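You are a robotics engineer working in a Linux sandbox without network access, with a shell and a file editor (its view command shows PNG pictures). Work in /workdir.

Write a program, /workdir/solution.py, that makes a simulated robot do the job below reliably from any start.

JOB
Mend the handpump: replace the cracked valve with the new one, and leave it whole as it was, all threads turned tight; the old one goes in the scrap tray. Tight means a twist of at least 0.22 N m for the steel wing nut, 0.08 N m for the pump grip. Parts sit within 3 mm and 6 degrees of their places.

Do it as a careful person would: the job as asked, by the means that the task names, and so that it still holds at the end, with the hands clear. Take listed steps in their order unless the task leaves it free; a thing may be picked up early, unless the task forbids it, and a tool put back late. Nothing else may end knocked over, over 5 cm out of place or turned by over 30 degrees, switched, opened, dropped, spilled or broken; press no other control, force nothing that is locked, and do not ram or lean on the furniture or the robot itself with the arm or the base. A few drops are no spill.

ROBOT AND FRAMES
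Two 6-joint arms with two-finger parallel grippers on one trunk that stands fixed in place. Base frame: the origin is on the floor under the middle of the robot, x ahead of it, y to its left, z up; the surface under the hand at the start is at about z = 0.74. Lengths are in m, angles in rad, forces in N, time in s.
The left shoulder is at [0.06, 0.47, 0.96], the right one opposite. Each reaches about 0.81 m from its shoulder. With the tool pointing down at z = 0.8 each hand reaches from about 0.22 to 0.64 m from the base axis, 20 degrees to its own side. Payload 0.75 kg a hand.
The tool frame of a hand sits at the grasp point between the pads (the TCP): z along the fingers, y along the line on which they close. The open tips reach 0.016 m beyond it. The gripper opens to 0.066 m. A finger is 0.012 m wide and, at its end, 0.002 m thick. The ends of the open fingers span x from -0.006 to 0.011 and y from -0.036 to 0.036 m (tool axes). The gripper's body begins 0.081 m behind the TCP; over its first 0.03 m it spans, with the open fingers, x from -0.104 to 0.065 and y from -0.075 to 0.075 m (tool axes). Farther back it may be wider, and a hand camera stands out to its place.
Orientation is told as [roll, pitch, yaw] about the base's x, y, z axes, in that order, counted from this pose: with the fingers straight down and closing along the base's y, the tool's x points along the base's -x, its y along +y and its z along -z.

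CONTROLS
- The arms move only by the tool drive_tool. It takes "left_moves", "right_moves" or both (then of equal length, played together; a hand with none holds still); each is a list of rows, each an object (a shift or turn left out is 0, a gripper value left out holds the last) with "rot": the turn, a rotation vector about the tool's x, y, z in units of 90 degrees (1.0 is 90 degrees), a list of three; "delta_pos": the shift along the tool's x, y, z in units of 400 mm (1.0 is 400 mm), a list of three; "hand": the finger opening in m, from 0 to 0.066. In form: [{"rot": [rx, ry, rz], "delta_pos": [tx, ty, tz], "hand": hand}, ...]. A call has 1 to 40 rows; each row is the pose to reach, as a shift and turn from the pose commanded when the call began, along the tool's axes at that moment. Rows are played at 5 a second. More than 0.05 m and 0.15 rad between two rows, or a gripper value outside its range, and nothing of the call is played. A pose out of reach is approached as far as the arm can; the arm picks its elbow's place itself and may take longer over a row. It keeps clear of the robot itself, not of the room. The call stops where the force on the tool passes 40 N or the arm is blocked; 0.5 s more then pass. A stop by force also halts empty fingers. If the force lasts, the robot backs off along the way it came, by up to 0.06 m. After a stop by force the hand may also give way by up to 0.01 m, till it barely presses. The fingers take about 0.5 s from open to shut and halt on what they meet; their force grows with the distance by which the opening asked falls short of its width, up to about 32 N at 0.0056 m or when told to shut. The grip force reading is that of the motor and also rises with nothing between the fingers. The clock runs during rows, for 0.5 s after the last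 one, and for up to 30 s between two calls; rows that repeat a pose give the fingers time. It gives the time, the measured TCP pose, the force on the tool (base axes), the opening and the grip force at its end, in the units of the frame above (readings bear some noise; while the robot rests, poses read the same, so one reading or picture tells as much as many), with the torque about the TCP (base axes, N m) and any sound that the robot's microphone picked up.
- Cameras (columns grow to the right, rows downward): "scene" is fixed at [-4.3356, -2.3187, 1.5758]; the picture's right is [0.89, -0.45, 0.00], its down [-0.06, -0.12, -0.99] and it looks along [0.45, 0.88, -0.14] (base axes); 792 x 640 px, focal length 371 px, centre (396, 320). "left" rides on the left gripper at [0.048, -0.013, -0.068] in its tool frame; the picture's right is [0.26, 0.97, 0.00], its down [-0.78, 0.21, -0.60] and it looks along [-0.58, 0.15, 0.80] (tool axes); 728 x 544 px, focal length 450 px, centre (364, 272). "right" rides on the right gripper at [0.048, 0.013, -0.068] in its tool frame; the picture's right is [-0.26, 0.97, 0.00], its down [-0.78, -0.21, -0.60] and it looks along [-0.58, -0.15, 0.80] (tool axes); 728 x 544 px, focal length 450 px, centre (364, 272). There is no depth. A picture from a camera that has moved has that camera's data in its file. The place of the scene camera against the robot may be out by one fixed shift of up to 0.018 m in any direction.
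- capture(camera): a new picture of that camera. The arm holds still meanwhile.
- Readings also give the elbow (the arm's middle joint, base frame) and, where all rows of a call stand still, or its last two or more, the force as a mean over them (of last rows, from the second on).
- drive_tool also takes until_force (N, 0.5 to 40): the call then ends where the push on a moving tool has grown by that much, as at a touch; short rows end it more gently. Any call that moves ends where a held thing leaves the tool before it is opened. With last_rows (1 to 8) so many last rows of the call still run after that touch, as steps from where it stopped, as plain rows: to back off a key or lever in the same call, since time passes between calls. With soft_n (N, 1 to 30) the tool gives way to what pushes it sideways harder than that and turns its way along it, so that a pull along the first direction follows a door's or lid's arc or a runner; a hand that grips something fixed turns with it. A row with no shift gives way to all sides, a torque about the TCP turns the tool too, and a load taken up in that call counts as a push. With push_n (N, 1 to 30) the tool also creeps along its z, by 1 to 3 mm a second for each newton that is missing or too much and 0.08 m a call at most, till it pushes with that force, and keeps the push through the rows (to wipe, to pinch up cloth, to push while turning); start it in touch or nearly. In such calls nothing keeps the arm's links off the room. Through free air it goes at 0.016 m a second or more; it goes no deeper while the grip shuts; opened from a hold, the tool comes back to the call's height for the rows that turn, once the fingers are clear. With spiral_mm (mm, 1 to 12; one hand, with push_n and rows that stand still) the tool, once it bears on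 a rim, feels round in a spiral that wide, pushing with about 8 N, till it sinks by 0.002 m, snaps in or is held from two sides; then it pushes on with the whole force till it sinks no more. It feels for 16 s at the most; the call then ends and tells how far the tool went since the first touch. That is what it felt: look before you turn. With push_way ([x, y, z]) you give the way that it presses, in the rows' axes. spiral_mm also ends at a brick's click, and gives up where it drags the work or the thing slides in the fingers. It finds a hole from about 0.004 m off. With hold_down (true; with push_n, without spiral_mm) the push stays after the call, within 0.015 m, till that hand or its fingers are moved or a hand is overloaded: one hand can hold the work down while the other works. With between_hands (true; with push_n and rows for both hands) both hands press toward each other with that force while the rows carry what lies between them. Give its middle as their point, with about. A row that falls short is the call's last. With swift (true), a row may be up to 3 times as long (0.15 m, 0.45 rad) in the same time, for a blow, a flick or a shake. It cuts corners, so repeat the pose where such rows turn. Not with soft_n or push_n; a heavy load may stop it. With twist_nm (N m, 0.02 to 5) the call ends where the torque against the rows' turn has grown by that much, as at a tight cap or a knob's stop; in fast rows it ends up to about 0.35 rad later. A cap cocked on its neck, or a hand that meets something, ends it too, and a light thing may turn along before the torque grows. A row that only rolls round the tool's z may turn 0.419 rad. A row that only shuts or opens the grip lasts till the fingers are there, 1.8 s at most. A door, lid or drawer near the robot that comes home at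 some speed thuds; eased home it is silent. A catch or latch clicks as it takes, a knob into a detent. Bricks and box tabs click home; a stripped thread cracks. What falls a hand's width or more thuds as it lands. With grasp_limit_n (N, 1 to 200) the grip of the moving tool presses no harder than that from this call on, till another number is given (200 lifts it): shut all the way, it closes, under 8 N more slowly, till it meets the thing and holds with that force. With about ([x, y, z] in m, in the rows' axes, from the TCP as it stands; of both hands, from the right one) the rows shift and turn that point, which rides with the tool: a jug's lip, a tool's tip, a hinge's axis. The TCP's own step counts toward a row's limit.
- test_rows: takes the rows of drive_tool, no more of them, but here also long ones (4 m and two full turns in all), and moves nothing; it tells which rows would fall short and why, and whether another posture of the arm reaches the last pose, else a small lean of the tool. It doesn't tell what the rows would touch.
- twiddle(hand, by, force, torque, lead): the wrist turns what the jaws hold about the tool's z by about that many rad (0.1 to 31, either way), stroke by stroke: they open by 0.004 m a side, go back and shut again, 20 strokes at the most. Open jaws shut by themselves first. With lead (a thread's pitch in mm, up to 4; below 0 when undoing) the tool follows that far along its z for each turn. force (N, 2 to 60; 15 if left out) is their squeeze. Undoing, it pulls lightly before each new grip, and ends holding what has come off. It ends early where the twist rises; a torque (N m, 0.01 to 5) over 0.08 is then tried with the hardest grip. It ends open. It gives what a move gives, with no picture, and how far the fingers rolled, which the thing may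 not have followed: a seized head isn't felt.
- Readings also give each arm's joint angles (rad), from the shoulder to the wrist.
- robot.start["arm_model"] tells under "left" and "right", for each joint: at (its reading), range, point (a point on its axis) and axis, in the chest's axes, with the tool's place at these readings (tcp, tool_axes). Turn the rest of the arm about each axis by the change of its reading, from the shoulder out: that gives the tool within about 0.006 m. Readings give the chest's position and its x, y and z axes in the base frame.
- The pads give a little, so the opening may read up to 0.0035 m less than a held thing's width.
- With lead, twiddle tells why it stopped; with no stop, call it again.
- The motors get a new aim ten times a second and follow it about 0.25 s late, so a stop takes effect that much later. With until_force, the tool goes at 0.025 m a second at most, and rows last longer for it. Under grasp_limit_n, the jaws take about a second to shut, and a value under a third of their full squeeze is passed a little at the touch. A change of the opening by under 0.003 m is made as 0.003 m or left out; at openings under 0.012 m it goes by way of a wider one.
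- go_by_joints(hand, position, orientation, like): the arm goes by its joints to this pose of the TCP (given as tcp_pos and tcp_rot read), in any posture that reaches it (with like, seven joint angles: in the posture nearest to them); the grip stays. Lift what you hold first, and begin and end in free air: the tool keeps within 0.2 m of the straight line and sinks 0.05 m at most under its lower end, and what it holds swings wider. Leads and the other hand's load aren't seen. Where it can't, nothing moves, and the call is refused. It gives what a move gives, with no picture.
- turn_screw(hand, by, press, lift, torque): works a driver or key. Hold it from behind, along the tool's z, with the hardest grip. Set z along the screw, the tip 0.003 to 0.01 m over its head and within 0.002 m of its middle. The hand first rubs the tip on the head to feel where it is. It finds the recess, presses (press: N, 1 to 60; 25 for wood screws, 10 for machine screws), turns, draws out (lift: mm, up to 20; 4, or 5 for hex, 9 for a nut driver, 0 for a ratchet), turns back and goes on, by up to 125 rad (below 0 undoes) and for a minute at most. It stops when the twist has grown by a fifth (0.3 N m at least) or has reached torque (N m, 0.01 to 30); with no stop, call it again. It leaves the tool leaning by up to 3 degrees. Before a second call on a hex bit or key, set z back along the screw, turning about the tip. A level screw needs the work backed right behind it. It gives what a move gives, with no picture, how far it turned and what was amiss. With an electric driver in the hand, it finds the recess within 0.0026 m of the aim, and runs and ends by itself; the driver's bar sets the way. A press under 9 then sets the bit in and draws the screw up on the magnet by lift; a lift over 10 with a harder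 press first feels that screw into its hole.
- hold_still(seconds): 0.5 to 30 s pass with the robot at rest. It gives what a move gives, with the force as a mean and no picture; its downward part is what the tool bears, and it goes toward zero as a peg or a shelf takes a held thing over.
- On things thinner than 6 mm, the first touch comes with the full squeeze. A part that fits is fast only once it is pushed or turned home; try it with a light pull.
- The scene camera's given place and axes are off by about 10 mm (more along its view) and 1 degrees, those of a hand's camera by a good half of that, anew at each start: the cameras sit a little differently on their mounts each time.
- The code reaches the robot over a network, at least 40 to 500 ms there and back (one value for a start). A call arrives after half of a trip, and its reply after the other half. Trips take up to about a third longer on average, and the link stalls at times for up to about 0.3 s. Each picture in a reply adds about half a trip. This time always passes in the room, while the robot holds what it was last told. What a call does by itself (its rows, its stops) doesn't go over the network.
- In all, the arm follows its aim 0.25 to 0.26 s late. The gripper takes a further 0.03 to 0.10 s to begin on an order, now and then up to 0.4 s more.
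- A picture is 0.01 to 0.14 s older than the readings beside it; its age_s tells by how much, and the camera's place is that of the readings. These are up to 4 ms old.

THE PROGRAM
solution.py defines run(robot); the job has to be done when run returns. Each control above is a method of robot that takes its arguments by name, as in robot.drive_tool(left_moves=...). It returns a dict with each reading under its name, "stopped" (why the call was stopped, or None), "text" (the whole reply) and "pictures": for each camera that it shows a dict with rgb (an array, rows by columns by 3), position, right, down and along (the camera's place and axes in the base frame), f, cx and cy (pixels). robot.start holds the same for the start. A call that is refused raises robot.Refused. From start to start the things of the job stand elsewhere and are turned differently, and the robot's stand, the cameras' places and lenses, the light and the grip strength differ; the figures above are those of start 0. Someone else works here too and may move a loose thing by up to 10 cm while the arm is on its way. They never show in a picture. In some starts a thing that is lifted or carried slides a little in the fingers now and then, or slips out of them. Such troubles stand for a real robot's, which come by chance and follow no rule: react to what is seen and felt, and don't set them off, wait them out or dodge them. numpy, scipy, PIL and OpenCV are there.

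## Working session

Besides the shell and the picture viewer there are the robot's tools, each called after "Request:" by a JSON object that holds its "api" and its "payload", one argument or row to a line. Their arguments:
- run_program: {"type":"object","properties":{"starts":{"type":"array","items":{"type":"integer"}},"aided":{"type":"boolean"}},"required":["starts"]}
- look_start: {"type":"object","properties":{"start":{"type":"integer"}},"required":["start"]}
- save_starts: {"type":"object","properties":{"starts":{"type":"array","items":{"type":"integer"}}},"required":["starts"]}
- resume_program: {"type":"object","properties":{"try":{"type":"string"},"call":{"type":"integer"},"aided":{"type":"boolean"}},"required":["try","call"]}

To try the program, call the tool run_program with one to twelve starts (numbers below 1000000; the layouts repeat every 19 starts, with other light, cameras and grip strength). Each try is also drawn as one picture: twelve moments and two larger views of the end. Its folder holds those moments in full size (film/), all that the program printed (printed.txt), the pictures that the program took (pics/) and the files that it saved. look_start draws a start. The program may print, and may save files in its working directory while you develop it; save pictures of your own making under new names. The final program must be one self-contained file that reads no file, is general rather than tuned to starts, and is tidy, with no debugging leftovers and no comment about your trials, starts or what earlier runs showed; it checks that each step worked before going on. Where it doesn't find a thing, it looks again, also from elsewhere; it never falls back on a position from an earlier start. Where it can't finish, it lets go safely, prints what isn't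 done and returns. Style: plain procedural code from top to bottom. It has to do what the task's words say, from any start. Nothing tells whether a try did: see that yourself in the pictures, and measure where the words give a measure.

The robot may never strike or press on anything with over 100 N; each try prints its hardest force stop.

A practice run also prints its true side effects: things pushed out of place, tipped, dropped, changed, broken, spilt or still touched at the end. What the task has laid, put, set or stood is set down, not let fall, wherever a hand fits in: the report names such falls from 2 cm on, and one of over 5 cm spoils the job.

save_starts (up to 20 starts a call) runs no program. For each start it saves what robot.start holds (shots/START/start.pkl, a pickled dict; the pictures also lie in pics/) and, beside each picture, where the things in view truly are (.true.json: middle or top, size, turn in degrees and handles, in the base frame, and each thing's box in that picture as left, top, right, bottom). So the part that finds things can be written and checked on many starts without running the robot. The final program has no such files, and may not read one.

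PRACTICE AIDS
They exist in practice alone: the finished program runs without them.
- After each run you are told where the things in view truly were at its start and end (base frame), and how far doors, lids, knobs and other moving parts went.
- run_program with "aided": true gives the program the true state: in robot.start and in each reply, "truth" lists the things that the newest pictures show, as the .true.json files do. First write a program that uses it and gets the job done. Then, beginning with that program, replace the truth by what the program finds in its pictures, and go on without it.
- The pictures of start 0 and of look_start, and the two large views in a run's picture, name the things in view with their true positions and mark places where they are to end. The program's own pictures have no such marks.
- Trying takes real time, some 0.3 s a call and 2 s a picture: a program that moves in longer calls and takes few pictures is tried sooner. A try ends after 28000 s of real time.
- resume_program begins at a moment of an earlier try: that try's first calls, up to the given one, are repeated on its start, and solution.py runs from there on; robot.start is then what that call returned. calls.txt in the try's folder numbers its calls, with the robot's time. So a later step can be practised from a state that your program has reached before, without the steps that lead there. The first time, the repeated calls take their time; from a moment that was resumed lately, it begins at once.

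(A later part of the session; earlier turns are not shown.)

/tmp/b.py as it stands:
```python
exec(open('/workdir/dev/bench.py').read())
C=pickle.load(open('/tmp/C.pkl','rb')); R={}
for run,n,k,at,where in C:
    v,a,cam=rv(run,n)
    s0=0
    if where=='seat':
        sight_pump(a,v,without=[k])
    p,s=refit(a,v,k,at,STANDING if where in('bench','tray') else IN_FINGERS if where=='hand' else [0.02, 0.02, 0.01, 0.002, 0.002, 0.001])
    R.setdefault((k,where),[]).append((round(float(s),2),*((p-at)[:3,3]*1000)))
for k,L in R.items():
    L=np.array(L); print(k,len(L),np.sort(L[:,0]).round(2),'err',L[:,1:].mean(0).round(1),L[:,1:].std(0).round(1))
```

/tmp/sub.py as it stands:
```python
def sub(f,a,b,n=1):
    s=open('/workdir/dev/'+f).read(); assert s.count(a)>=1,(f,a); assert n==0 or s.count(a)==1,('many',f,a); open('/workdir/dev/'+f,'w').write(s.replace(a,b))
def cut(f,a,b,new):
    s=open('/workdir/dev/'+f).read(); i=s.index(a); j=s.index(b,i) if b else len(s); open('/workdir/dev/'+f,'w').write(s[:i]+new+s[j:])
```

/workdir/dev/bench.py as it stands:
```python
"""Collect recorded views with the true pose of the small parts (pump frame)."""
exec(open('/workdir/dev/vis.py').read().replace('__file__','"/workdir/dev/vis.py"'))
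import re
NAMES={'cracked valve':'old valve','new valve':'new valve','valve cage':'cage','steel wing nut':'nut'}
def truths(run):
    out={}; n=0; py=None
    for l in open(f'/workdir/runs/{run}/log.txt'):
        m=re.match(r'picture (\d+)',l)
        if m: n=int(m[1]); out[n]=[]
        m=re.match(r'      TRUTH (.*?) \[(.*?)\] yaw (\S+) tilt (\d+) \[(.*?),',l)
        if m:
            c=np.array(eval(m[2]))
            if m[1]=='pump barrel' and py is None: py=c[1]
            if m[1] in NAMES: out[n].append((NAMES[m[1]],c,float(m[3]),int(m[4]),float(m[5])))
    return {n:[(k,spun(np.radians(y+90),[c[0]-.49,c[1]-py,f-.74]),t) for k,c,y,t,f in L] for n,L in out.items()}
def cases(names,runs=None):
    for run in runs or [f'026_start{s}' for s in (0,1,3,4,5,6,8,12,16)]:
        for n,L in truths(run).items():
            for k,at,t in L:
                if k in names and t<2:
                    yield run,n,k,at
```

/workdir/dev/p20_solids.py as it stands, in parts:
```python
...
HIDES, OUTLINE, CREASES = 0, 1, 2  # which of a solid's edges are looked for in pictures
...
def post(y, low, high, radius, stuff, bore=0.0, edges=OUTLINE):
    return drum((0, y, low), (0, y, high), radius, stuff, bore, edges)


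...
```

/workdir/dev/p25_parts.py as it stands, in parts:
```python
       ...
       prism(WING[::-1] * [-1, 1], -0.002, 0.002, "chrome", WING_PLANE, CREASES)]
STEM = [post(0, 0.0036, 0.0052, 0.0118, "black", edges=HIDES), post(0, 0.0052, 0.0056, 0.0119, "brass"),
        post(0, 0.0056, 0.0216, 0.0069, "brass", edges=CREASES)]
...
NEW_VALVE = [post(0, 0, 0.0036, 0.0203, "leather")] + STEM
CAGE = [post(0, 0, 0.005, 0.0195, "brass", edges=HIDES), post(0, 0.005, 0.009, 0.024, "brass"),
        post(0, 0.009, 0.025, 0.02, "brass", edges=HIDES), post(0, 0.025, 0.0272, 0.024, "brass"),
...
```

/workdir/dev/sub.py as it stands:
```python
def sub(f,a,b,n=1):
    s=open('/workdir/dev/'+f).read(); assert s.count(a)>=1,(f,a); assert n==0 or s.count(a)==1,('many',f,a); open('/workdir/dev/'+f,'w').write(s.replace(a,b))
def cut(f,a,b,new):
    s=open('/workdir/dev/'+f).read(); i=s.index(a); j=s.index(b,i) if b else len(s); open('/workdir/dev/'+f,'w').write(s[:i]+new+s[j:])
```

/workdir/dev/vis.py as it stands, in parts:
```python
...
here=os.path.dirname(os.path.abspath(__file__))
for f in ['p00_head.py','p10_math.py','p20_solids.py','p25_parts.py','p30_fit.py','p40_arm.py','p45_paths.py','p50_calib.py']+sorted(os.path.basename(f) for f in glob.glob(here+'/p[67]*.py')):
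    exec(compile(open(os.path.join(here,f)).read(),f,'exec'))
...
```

View /workdir/v/t.png

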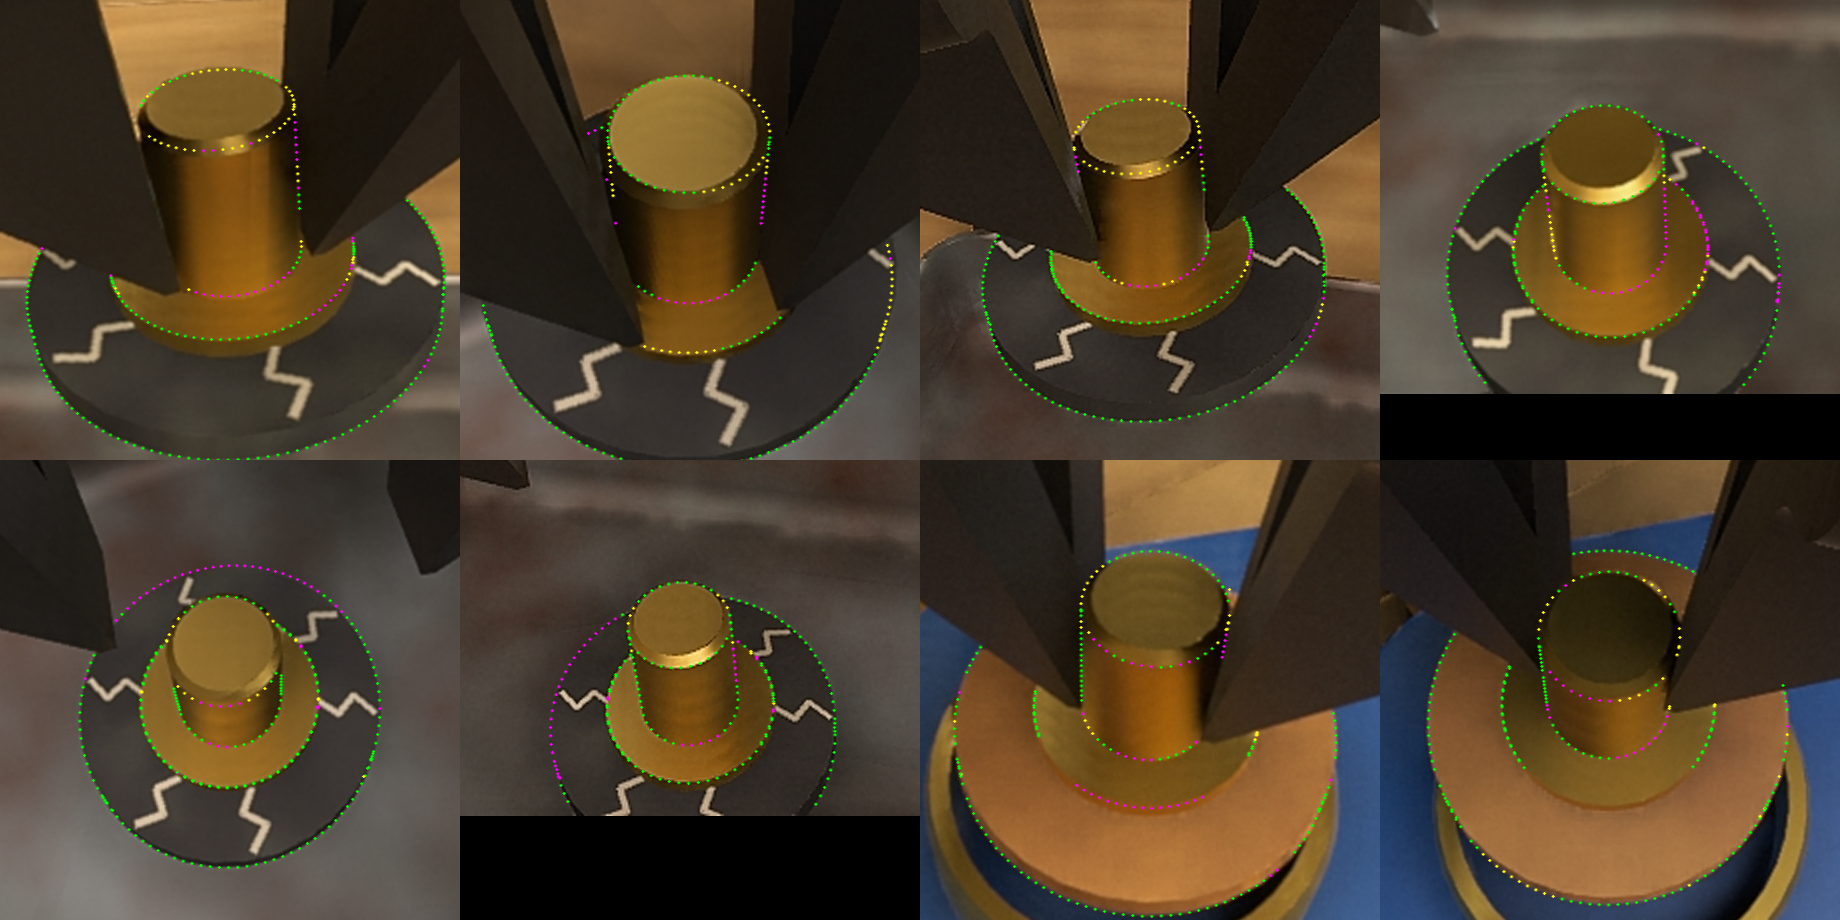

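```bash
cd /workdir/dev; python - <<'EOF'
from sub import *
cut('p25_parts.py','STEM = [','CAGE = [','''STEM = post(0, 0.0056, 0.0218, 0.0069, "brass", edges=CREASES)
OLD_VALVE = [post(0, 0, 0.0036, 0.0203, "black"), post(0, 0.0048, 0.0056, 0.0119, "brass"), STEM]
NEW_VALVE = [post(0, 0, 0.0036, 0.0203, "leather"), post(0, 0.0036, 0.0056, 0.0119, "brass"), STEM]
''')
EOF
grep -n "VALVE\|CAGE" p25_parts.py; cat >> /tmp/b.py <<'EOF'
EOF
sed -i 's/    R.setdefault/    if s<.6: print(run,n,k,where,s,last[0])\n    R.setdefault/; s/^C=pickle/last=[0]\ndef note(*a): last[0]=a[:5]\nC=pickle/' /tmp/b.py; python /tmp/b.py
```

```text
53:OLD_VALVE = [post(0, 0, 0.0036, 0.0203, "black"), post(0, 0.0048, 0.0056, 0.0119, "brass"), STEM]
54:NEW_VALVE = [post(0, 0, 0.0036, 0.0203, "leather"), post(0, 0.0036, 0.0056, 0.0119, "brass"), STEM]
55:CAGE = [post(0, 0, 0.005, 0.0195, "brass", edges=HIDES), post(0, 0.005, 0.009, 0.024, "brass"),
67:          "cage": CAGE, "old valve": OLD_VALVE, "new valve": NEW_VALVE, "tray": TRAY}
75:VALVE_GRIP = dict(height=0.01, opening=0.028, width=0.0126)
76:GRIPS = {"left nut": NUT_GRIP, "right nut": NUT_GRIP, "old valve": VALVE_GRIP, "new valve": VALVE_GRIP,
026_start0 35 old valve seat 0.0 ('refit', 'old valve', 0.0, 0, 0.0)
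026_start0 46 new valve seat 0.0 ('refit', 'new valve', 0.0, 0, 0.0)
026_start1 35 new valve bench 0.0 ('refit', 'new valve', np.float64(0.93), 27, 0.0)
026_start1 36 old valve seat 0.0 ('refit', 'old valve', 0.0, 0, 0.0)
026_start1 49 new valve seat 0.0 ('refit', 'new valve', 0.0, 0, 0.0)
026_start3 26 new valve bench 0.0 ('refit', 'new valve', 0.0, 0, 0.0)
026_start3 34 new valve bench 0.0 ('refit', 'new valve', np.float64(0.9), 27, 0.0)
026_start3 47 new valve seat 0.5480427046263345 ('refit', 'new valve', np.float64(0.55), 129, 0.03)
026_start5 40 new valve bench 0.0 ('refit', 'new valve', np.float64(0.82), 18, 0.0)
026_start8 26 new valve bench 0.0 ('refit', 'new valve', 0.0, 0, 0.0)
026_start8 27 new valve bench 0.0 ('refit', 'new valve', np.float64(0.94), 43, 0.0)
026_start8 41 new valve bench 0.0 ('refit', 'new valve', 0.0, 0, 0.0)
026_start12 37 old valve seat 0.0 ('refit', 'old valve', 0.0, 0, 0.0)
026_start16 42 new valve bench 0.0 ('refit', 'new valve', 0.0, 0, 0.0)
026_start16 43 new valve bench 0.0 ('refit', 'new valve', 0.0, 0, 0.0)
026_start16 52 old valve tray 0.5505050505050505 ('refit', 'old valve', np.float64(0.55), 75, 0.02)
('old valve', 'seat') 33 [0.   0.   0.   0.67 0.71 0.72 0.72 0.75 0.76 0.76 0.77 0.79 0.79 0.79 0.8  0.8  0.81 0.81 0.83 0.84 0.84 0.86 0.88 0.88 0.89 0.89 0.89 0.9  0.9  0.9  0.9  0.92 0.93] err [0.2 0.  0.4] [0.2 0.2 0.2]
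('new valve', 'bench') 30 [0.   0.   0.   0.   0.   0.   0.   0.   0.   0.81 0.86 0.87 0.88 0.88 0.89 0.89 0.89 0.89 0.89 0.9  0.9  0.91 0.91 0.92 0.92 0.93 0.94 0.94 0.95 0.97] err [ 0.2 -0.3  0. ] [0.6 0.6 0.1]
('old valve', 'bench') 18 [0.88 0.88 0.88 0.89 0.89 0.89 0.9  0.9  0.91 0.91 0.91 0.91 0.91 0.93 0.93 0.94 0.94 0.96] err [-0.4  0.2  0.2] [0.7 0.6 0.2]
('old valve', 'hand') 9 [0.63 0.67 0.69 0.71 0.72 0.76 0.76 0.76 0.78] err [-0.7 -0.4 -0. ] [0.8 0.7 0.9]
('old valve', 'tray') 9 [0.55 0.64 0.68 0.69 0.71 0.74 0.76 0.8  0.81] err [-0.9 -0.8 -0. ] [1.3 0.8 0.2]
('new valve', 'hand') 11 [0.68 0.71 0.75 0.76 0.77 0.78 0.83 0.83 0.83 0.85 0.85] err [-0.4  0.1  0.5] [0.3 0.3 0.4]
('new valve', 'seat') 10 [0.   0.   0.55 0.69 0.72 0.76 0.85 0.86 0.86 0.87] err [0.1 0.1 0.2] [0.3 0.4 0.1]
```

```bash
cd /workdir/runs; f=026_start5/log.txt; a=$(grep -n "checkpoint 10" $f | cut -d: -f1); sed -n "$a,\$p" $f | grep -v "TRUTH \(pump\|spout\|leaf\|valve cage\|cracked\|scrap\|new\)\|leg" | cut -c1-190 | sed -n 8,30p; for s in 1 4 5 6 8 12 16; do echo == $s; grep -B6 -A5 "^in .* nut" 026_start$s/log.txt | grep "^in\|^refit\|   \. " | sed 's/gap=.*F=/F=/; s/T=.*//' | cut -c1-110 | awk '{printf "%s\n",$0}' | grep "^in\|^refit" ; done
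```

```text
   . l t=827.5 n=5 p=[-208.03   37.31   26.93] gap=29.6 F=[ 1.  -0.6  1.5] T=[ 0.    0.08 -0.02] lag=[-0.03 -0.5   0.12  0.41 -0.03 -0.67]  
   . l t=828.9 n=4 p=[-208.53   38.43   20.76] gap=29.6 F=[-0.5 -0.4  1.6] T=[0.03 0.03 0.05] lag=[-0.55 -0.36  0.17  0.3  -0.56 -0.8 ]  
   . l t=830.2 n=2 p=[-207.3    38.28   20.32] gap=16.4 F=[ 1.  -1.1  1.3] T=[ 0.03 -0.01  0.  ] lag=[-0.4  -0.43  0.15  0.28 -0.18 -0.49]  
   . l t=831.9 n=5 p=[-207.25   38.19   49.98] gap=16.4 F=[ 0.6  0.2 -2.4] T=[-0.04 -0.02 -0.01] lag=[ 0.37 -1.37 -0.64 -0.18 -0.03  0.56]  
   . l t=837.0 n=16 p=[  1.53 -59.4  206.31] gap=16.4 F=[-6.   4.5 -1.2] T=[-0.01 -0.01  0.01] lag=[-0.15 -0.13 -1.93  0.18  0.48  0.05]  
picture 65 left t=837.0
      TRUTH steel wing nut [0.49, 0.26, 0.913] yaw -82.0 tilt 0 [0.902, 0.924]
      TRUTH steel wing nut [0.489, 0.143, 0.937] yaw -40.0 tilt 0 [0.927, 0.948]
sight 0.78 172 off [-0.01 -0.61 -0.45] 0.15
refit right nut 0.66 102 0.22 [  0.15 -57.94 185.67] yaw 50.0 moved [ 0.6  -0.81  0.2 ] [0.03 0.42 0.2 ]
refit right nut 0.69 108 0.22 [  1.23 -58.36 184.56] yaw 49.3 moved [-2.23  2.11 -0.82] [ 7.69  8.68 -0.55]
refit right nut 0.65 101 0.23 [ -1.1  -57.46 187.09] yaw 50.8 moved [ 3.13 -3.56  0.28] [-7.32 -7.76  1.17]
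   . l t=840.5 n=4 p=[  1.23 -60.63 201.32] gap=16.4 F=[-6.7  5.1 -2.2] T=[ 0.03 -0.08 -0.06] lag=[ 0.36 -0.42 -1.37  0.11  0.41  0.13]  
   . l t=841.8 n=3 p=[  2.04 -61.3  199.13] gap=16.4 F=[-1.1  0.8 -0.4] T=[-0.01  0.    0.05] lag=[ 0.4  -0.55 -0.22 -0.25  0.   -0.38]  
   . l t=843.0 n=3 p=[  2.31 -60.85 197.15] gap=16.4 F=[ 6.3 -4.8  0.2] T=[ 0.07  0.02 -0.04] lag=[ 0.39 -2.18  0.21 -0.01 -0.22  0.56]  
   . l t=844.7 n=5 p=[ -0.41 -62.85 192.72] gap=16.4 F=[ 6.7 -6.   2. ] T=[ 0.06  0.   -0.04] lag=[ 0.18 -1.84  0.07  0.21 -0.23  0.13]  
in right nut [ -1.73 -61.79 171.43]
   . l t=846.0 n=3 p=[ -0.3  -62.97 192.73] gap=16.4 F=[-5.3  4.2  0.7] T=[-0.04 -0.04  0.05] lag=[-0.42 -0.3  -0.79 -0.13 -0.1  -0.63]  
   . l t=847.3 n=2 p=[ -0.12 -62.91 191.6 ] gap=30.4 F=[-4.3  2.2 -1. ] T=[-0.02  0.05  0.07] lag=[-0.41 -0.43 -0.76 -0.13 -0.08 -0.63]  
   . l t=849.0 n=5 p=[ -0.29 -61.5  237.33] gap=30.4 F=[-6.8  5.7 -2.1] T=[ 0.   -0.02 -0.03] lag=[-0.28 -0.38 -1.32  0.06  0.16  0.45]  
picture 66 left t=849.0
      TRUTH steel wing nut [0.49, 0.26, 0.913] yaw -82.0 tilt 0 [0.902, 0.924]
      TRUTH steel wing nut [0.417, 0.17, 0.752] yaw -145.0 tilt 102 [0.733, 0.77]
== 1
refit left nut 0.63 134 0.08 [  1.45  60.7  185.48] yaw 49.3 moved [-1.71  2.29 -0.52] [ 6.21  6.13 -0.77]
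refit left nut 0.63 125 0.07 [ -0.39  61.87 187.04] yaw 50.1 moved [ 3.98 -2.96 -0.79] [-7.7  -9.78  0.08]
in left nut [ -0.31  60.56 169.3 ]
refit right nut 0.93 159 0.12 [  0.33 -63.95 188.09] yaw -97.8 moved [ 0.2  -0.32 -0.29] [ 0.26  0.3  -7.5 ]
in right nut [  0.2  -61.36 172.79]
refit right nut 0.88 155 0.11 [ -0.18 -59.79 185.77] yaw -90.6 moved [-0.5  -0.55  0.04] [-0.39  0.17 -0.61]
in right nut [  0.3  -62.11 171.74]
== 4
refit left nut 0.79 190 0.02 [ -0.72  60.51 185.76] yaw -109.0 moved [-0.71  0.59  0.53] [-0.31  0.65  0.96]
in left nut [  0.52  60.53 169.25]
refit right nut 0.74 180 0.09 [ -0.06 -60.11 185.27] yaw 61.0 moved [ 0.3  -0.64  1.42] [0.17 0.35 0.92]
refit right nut 0.76 184 0.09 [  0.33 -60.23 184.97] yaw 60.7 moved [-3.81  1.74  1.64] [ 6.52 11.79  0.84]
in right nut [  1.09 -61.72 171.9 ]
== 5
refit left nut 0.83 150 0.18 [  0.34  60.24 185.42] yaw -109.7 moved [ 0.6  -0.33  0.88] [-0.12  1.36  0.49]
in left nut [  0.15  59.91 170.13]
refit right nut 0.69 108 0.22 [  1.23 -58.36 184.56] yaw 49.3 moved [-2.23  2.11 -0.82] [ 7.69  8.68 -0.55]
refit right nut 0.65 101 0.23 [ -1.1  -57.46 187.09] yaw 50.8 moved [ 3.13 -3.56  0.28] [-7.32 -7.76  1.17]
in right nut [ -1.73 -61.79 171.43]
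== 6
refit left nut 0.8 166 0.09 [ -0.56  61.06 183.75] yaw -119.1 moved [-0.21  0.73 -0.97] [-0.31  1.44  1.06]
in left nut [  0.58  59.84 170.47]
refit right nut 0.91 179 0.08 [  0.01 -56.4  185.25] yaw 40.7 moved [-0.67  1.22 -0.01] [ 0.94 -0.16  0.7 ]
in right nut [ -0.26 -60.34 170.47]
== 8
refit left nut 0.79 164 0.09 [ -1.91  59.52 187.68] yaw 60.7 moved [-0.32 -0.8   0.84] [-0.15  0.68  0.86]
in left nut [  0.07  58.8  169.36]
refit right nut 0.8 165 0.1 [ -1.25 -58.27 185.91] yaw 49.9 moved [-0.33 -0.04 -0.82] [ 0.17 -0.26  0.15]
in right nut [  0.03 -60.72 168.23]
== 12
refit left nut 0.88 190 0.05 [ -2.55  64.47 185.04] yaw 50.0 moved [-1.4   1.3   0.18] [-1.02  1.37  0.22]
in left nut [  1.1   59.65 169.63]
refit right nut 0.86 155 0.01 [  0.37 -56.86 184.98] yaw 21.0 moved [0.08 0.29 0.03] [0.27 0.19 0.9 ]
in right nut [  0.4  -60.52 168.79]
== 16
refit left nut 0.58 95 0.06 [  3.76  63.27 184.1 ] yaw 49.6 moved [-2.12  2.65 -0.48] [ 2.04  5.58 -0.63]
refit left nut 0.71 135 0.07 [  1.25  65.07 186.28] yaw 51.3 moved [ 3.   -1.86 -0.  ] [-8.95 -8.42  1.38]
in left nut [  0.52  60.38 169.32]
refit right nut 0.91 154 0.08 [  4.19 -57.9  187.42] yaw -110.1 moved [-0.43  0.87  0.19] [ 0.14 -0.85 -0.16]
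in right nut [  0.79 -59.64 169.17]
```

```bash
cd /workdir/runs; grep -c "held thing left" 026_start*/log.txt; grep -B3 -A2 "held thing left" 026_start1/log.txt | grep -v TRUTH | cut -c1-250 | head -30; for s in 1 6 16; do echo == $s; grep "^TWIST\|checkpoint [124][58]" 026_start$s/log.txt | awk '{ if ($1=="TWIST") {if ($2!=p) printf "\n%s: ", $2; p=$2; printf "%s ", $6} else printf " |" }' | cut -c1-900; done
```

```text
026_start0/log.txt:0
026_start1/log.txt:2
026_start12/log.txt:4
026_start16/log.txt:4
026_start2/log.txt:1
026_start3/log.txt:0
026_start4/log.txt:6
026_start5/log.txt:0
026_start6/log.txt:4
026_start8/log.txt:6
TWIST left nut -70.06 -69.28 0.42 0.0262 4.7
   . l t=1119.3 n=2 p=[ -1.4   59.14 186.81] gap=26.2 F=[-2.1  0.1 -0.3] T=[-0.11 -0.05  0.46] lag=[ 0.02 -1.25 -0.7  -0.07  0.1  -1.19]  
TWIST left nut -71.78 -70.59 0.46 0.0262 4.7
   . l t=1120.5 n=3 p=[  0.92  58.7  209.05] gap=25.1 F=[-0.5  0.2 -2.6] T=[-0.03  0.02 -0.05] lag=[ 0.22 -2.51 -0.03 -0.12 -0.39  0.64] stopped in row 3 (left hand): the held thing left the tool; the commanded pose is now the measured one ['stopped 
picture 82 left t=1121.4
--
TWIST left nut 55.73 60.12 2.068 0.03 26.6
   . l t=1168.4 n=2 p=[  2.38  60.51 184.53] gap=30.0 F=[ 0.1 -4.4  0.6] T=[ 0.36 -0.09  2.79] lag=[ 0.22 -1.42 -0.25 -0.55 -0.04 -5.42]  
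TWIST left nut 54.01 59.43 2.789 0.03 27.2
   . l t=1169.9 n=3 p=[  2.6   59.54 206.14] gap=26.2 F=[ 0.7 -1.2  2.2] T=[ 0.02 -0.01  0.05] lag=[ 0.35 -2.32 -0.94  0.03  0.81  0.55] stopped in row 3 (left hand): the held thing left the tool; the commanded pose is now the measured one ['stopped 
picture 83 left t=1170.9
== 1

right: 0.23 
left: 0.32  |
right: 0.329 
left: 0.121 0.231 0.319  |
right: 0.304 0.514 
left: 0.14 0.28 0.31 0.37 0.37 0.29 0.36 0.4 0.41 0.42 0.46  |0.07 0.301 0.471 0.48 0.479 0.499 0.489 0.51 0.5 0.54 0.549 0.62 0.58 0.649 0.61 0.649 0.66 0.72 0.761 0.71 0.78 0.6 0.768 0.82 0.84 0.909 0.91 0.94 0.95 1.08 1.479 2.068 2.789 
== 6

right: 0.062 0.182 
left: 0.167  |
right: 0.262 0.508 
left: 0.196 0.195 0.236 0.183 0.188 0.205 0.22 0.207 0.206 0.228 0.248 0.229 0.267 0.216 0.25 0.32  |
right: 0.307 0.581 
left: 0.149 0.278 0.278 0.29 0.303 0.283 0.27 0.3 0.268 0.341 0.314 0.309 0.371 0.301 0.406 0.353 0.339 0.303 0.413 0.383 0.356 0.332 0.385 0.43 0.392 0.434 0.451  |0.212 0.425 0.428 0.448 0.44 0.487 0.485 0.528 0.903 1.408 1.955 2.614 
== 16

right: 0.195 
left: 0.138 0.245  |
right: 0.223 0.4 
left: 0.258 0.245 0.227 0.235 0.273 0.265 0.264 0.246 0.217 0.245 0.254 0.305  |
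right: 0.206 0.383 0.567 
left: 0.131 0.284 0.299 0.298 0.307 0.285 0.314 0.266 0.289 0.313 0.355 0.337 0.348 0.419 0.337 0.398 0.349 0.427 0.445 0.446 0.435 0.46  |0.249 0.485 0.465 0.506 0.536 0.527 0.518 0.58 0.693 1.065 1.393 1.717 2.14 2.078 2.393 
```

```bash
cd /workdir/runs; for s in 0 1 3 4 5 6 8 12 16; do echo == $s $(grep "^in \(new\|cage\)" 026_start$s/log.txt | sed 's/^in //' | tr -s ' ' | tr '\n' ' ') watch $(grep -c "^watch" 026_start$s/log.txt) cover $(grep "^cover miss" 026_start$s/log.txt | awk '{printf "%.1f ", $3*1000}'); done; grep checkpoint 026_start12/log.txt | tr '\n' ' '; grep "refit right nut\|^stroke right" 026_start4/log.txt | cut -c1-100 | head -40
```

```text
== 0 new valve [ 0.4 -0.71 40.35] watch 0 cover 0.7
== 1 new valve [ 0.9 -1.99 45.36] new valve [-0.34 -0.4 39.54] cage [-0.18 -0.13 41.74] watch 4 cover 0.7 0.6 0.3
== 3 new valve [ 0.2 0.06 42.2 ] cage [ 0.25 -0.09 41.69] watch 16 cover 0.6 0.6
== 4 new valve [-0.56 -0.65 40.96] cage [ 0.8 1. 40.04] watch 2 cover 1.0 0.5 0.7
== 5 new valve [ 0.25 -0.43 39.59] cage [ 0.26 0.03 40.92] watch 2 cover 0.8 1.3 0.9 0.5
== 6 new valve [-0.06 -0.55 40.9 ] cage [ 0.4 -0.5 40.05] watch 2 cover 1.0 0.9 1.3
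== 8 new valve [-0.05 -0.63 40.5 ] cage [ 0.96 0.87 39.9 ] watch 2 cover 0.3 0.4 0.4
== 12 new valve [-0. -1.31 40.2 ] cage [ 2.85 -1. 44.39] cage [-0.7 -0.36 39.87] watch 2 cover 0.7 0.6 0.9
== 16 new valve [ 0.34 -1.29 41.81] cage [-0.21 0.62 42.3 ] watch 8 cover 0.4 0.8 1.1
===== checkpoint 1 t=113.2 ===== checkpoint 2 t=244.3 ===== checkpoint 3 t=363.8 ===== checkpoint 4 t=411.1 ===== checkpoint 5 t=442.3 ===== checkpoint 6 t=535.1 ===== checkpoint 7 t=569.3 ===== checkpoint 8 t=607.3 ===== checkpoint 9 t=693.1 ===== checkpoint 10 t=783.7 ===== checkpoint 11 t=892.5 ===== checkpoint 15 t=1002.4 ===== checkpoint 28 t=1047.1 ===== checkpoint 45 t=1136.0 refit right nut 0.82 139 0.02 [  0.86 -59.84 161.33] yaw -0.3 moved [ 0.86  0.16 -0.67] [ 0.06  0.42
stroke right nut 179.0 height 0.0 twist 0.05528894429195712 True
stroke right nut 180.0 height 0.6242184436840331 twist 0.08388905067056078 True
stroke right nut 179.0 height 1.247131949921273 twist 0.10346385694159875 True
stroke right nut 180.0 height 1.8708493284593808 twist 0.08943681618076345 True
stroke right nut 180.0 height 2.4948061318194057 twist 0.07577380539974343 True
stroke right nut 179.0 height 3.117914763750714 twist 0.0500893212575727 True
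stroke right nut 179.0 height 3.74102666115069 twist 0.04397289743172304 True
stroke right nut 180.0 height 4.364321055478716 twist 0.11548608746717454 True
stroke right nut 179.0 height 4.987068319016165 twist 0.08678583953370957 True
stroke right nut 180.0 height 5.61052973442024 twist 0.06031576001643626 True
stroke right nut 179.0 height 6.233580309211841 twist 0.09477646463787727 True
stroke right nut 180.0 height 6.856875015916684 twist 0.09349618908571262 True
stroke right nut 179.0 height 7.4 twist 0.041640712402477936 True
stroke right nut 171.0 height 7.4 twist 0.05260862902378826 True
refit right nut 0.84 176 0.03 [  0.66 -60.33 168.38] yaw -8.6 moved [ 0.66 -0.33 -1.02] [0.08 0.19 7
stroke right nut 180.0 height 7.000874935448719 twist 0.07558961371659363 True
stroke right nut 179.0 height 7.4 twist 0.028697507582459668 True
stroke right nut 115.0 height 7.4 twist 0.048921571058430494 True
refit right nut 0.82 169 0.04 [  0.53 -60.53 168.57] yaw 111.5 moved [ 0.53 -0.53 -0.83] [0.1  0.17 
stroke right nut 179.0 height 7.192360820767414 twist 0.02828030792314405 True
stroke right nut 180.0 height 7.4 twist 0.03717075027866134 True
stroke right nut 60.0 height 7.4 twist 0.06520848365873999 True
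refit right nut 0.9 190 0.1 [  0.34 -59.65 168.28] yaw 172.5 moved [ 0.34  0.35 -1.12] [-0.07  0.15 
stroke right nut 180.0 height 6.902215198603711 twist 0.0842831990316659 True
stroke right nut 180.0 height 7.4 twist 0.03646375794429193 True
stroke right nut 143.0 height 7.4 twist 0.045559685943223245 True
refit right nut 0.74 144 0.04 [  0.63 -59.9  168.18] yaw -41.6 moved [ 0.63  0.1  -1.22] [-0.37 -0.0
stroke right nut 134.0 height 6.6443188750360935 twist 0.04357884877166533 True
refit right nut 0.94 191 0.04 [  0.71 -60.44 168.4 ] yaw 99.5 moved [ 0.71 -0.44 -0.24] [0.12 0.09 6
refit right nut 0.83 208 0.18 [-179.79  158.85   45.18] yaw 89.1 moved [ 0.37 -0.28  0.57] [-0.15 -0
refit right nut 0.83 167 0.12 [-178.69  160.69   -0.17] yaw 89.7 moved [ 0.35  0.02 -0.17] [0.03 0.0
refit right nut 0.83 167 0.12 [-179.44  160.19   -0.16] yaw 89.6 moved [-0.75 -0.49 -0.16] [ 0.    0
refit right nut 0.74 180 0.09 [ -0.06 -60.11 185.27] yaw 61.0 moved [ 0.3  -0.64  1.42] [0.17 0.35 0
refit right nut 0.76 184 0.09 [  0.33 -60.23 184.97] yaw 60.7 moved [-3.81  1.74  1.64] [ 6.52 11.79
refit right nut 0.87 176 0.03 [  0.9  -59.92 168.9 ] yaw 56.9 moved [ 0.9   0.08 -0.5 ] [-0.09  0.18
refit right nut 0.83 157 0.04 [  0.91 -59.9  168.86] yaw 57.2 moved [ 0.91  0.1  -0.04] [0.01 0.1  0
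stroke right nut -104.0 height 6.495905531675515 twist 0.06775497354712502 True
stroke right nut -179.0 height 5.872834006753124 twist 0.07179585241964812 True
stroke right nut -180.0 height 5.249248501639033 twist 0.09867034005660781 True
```

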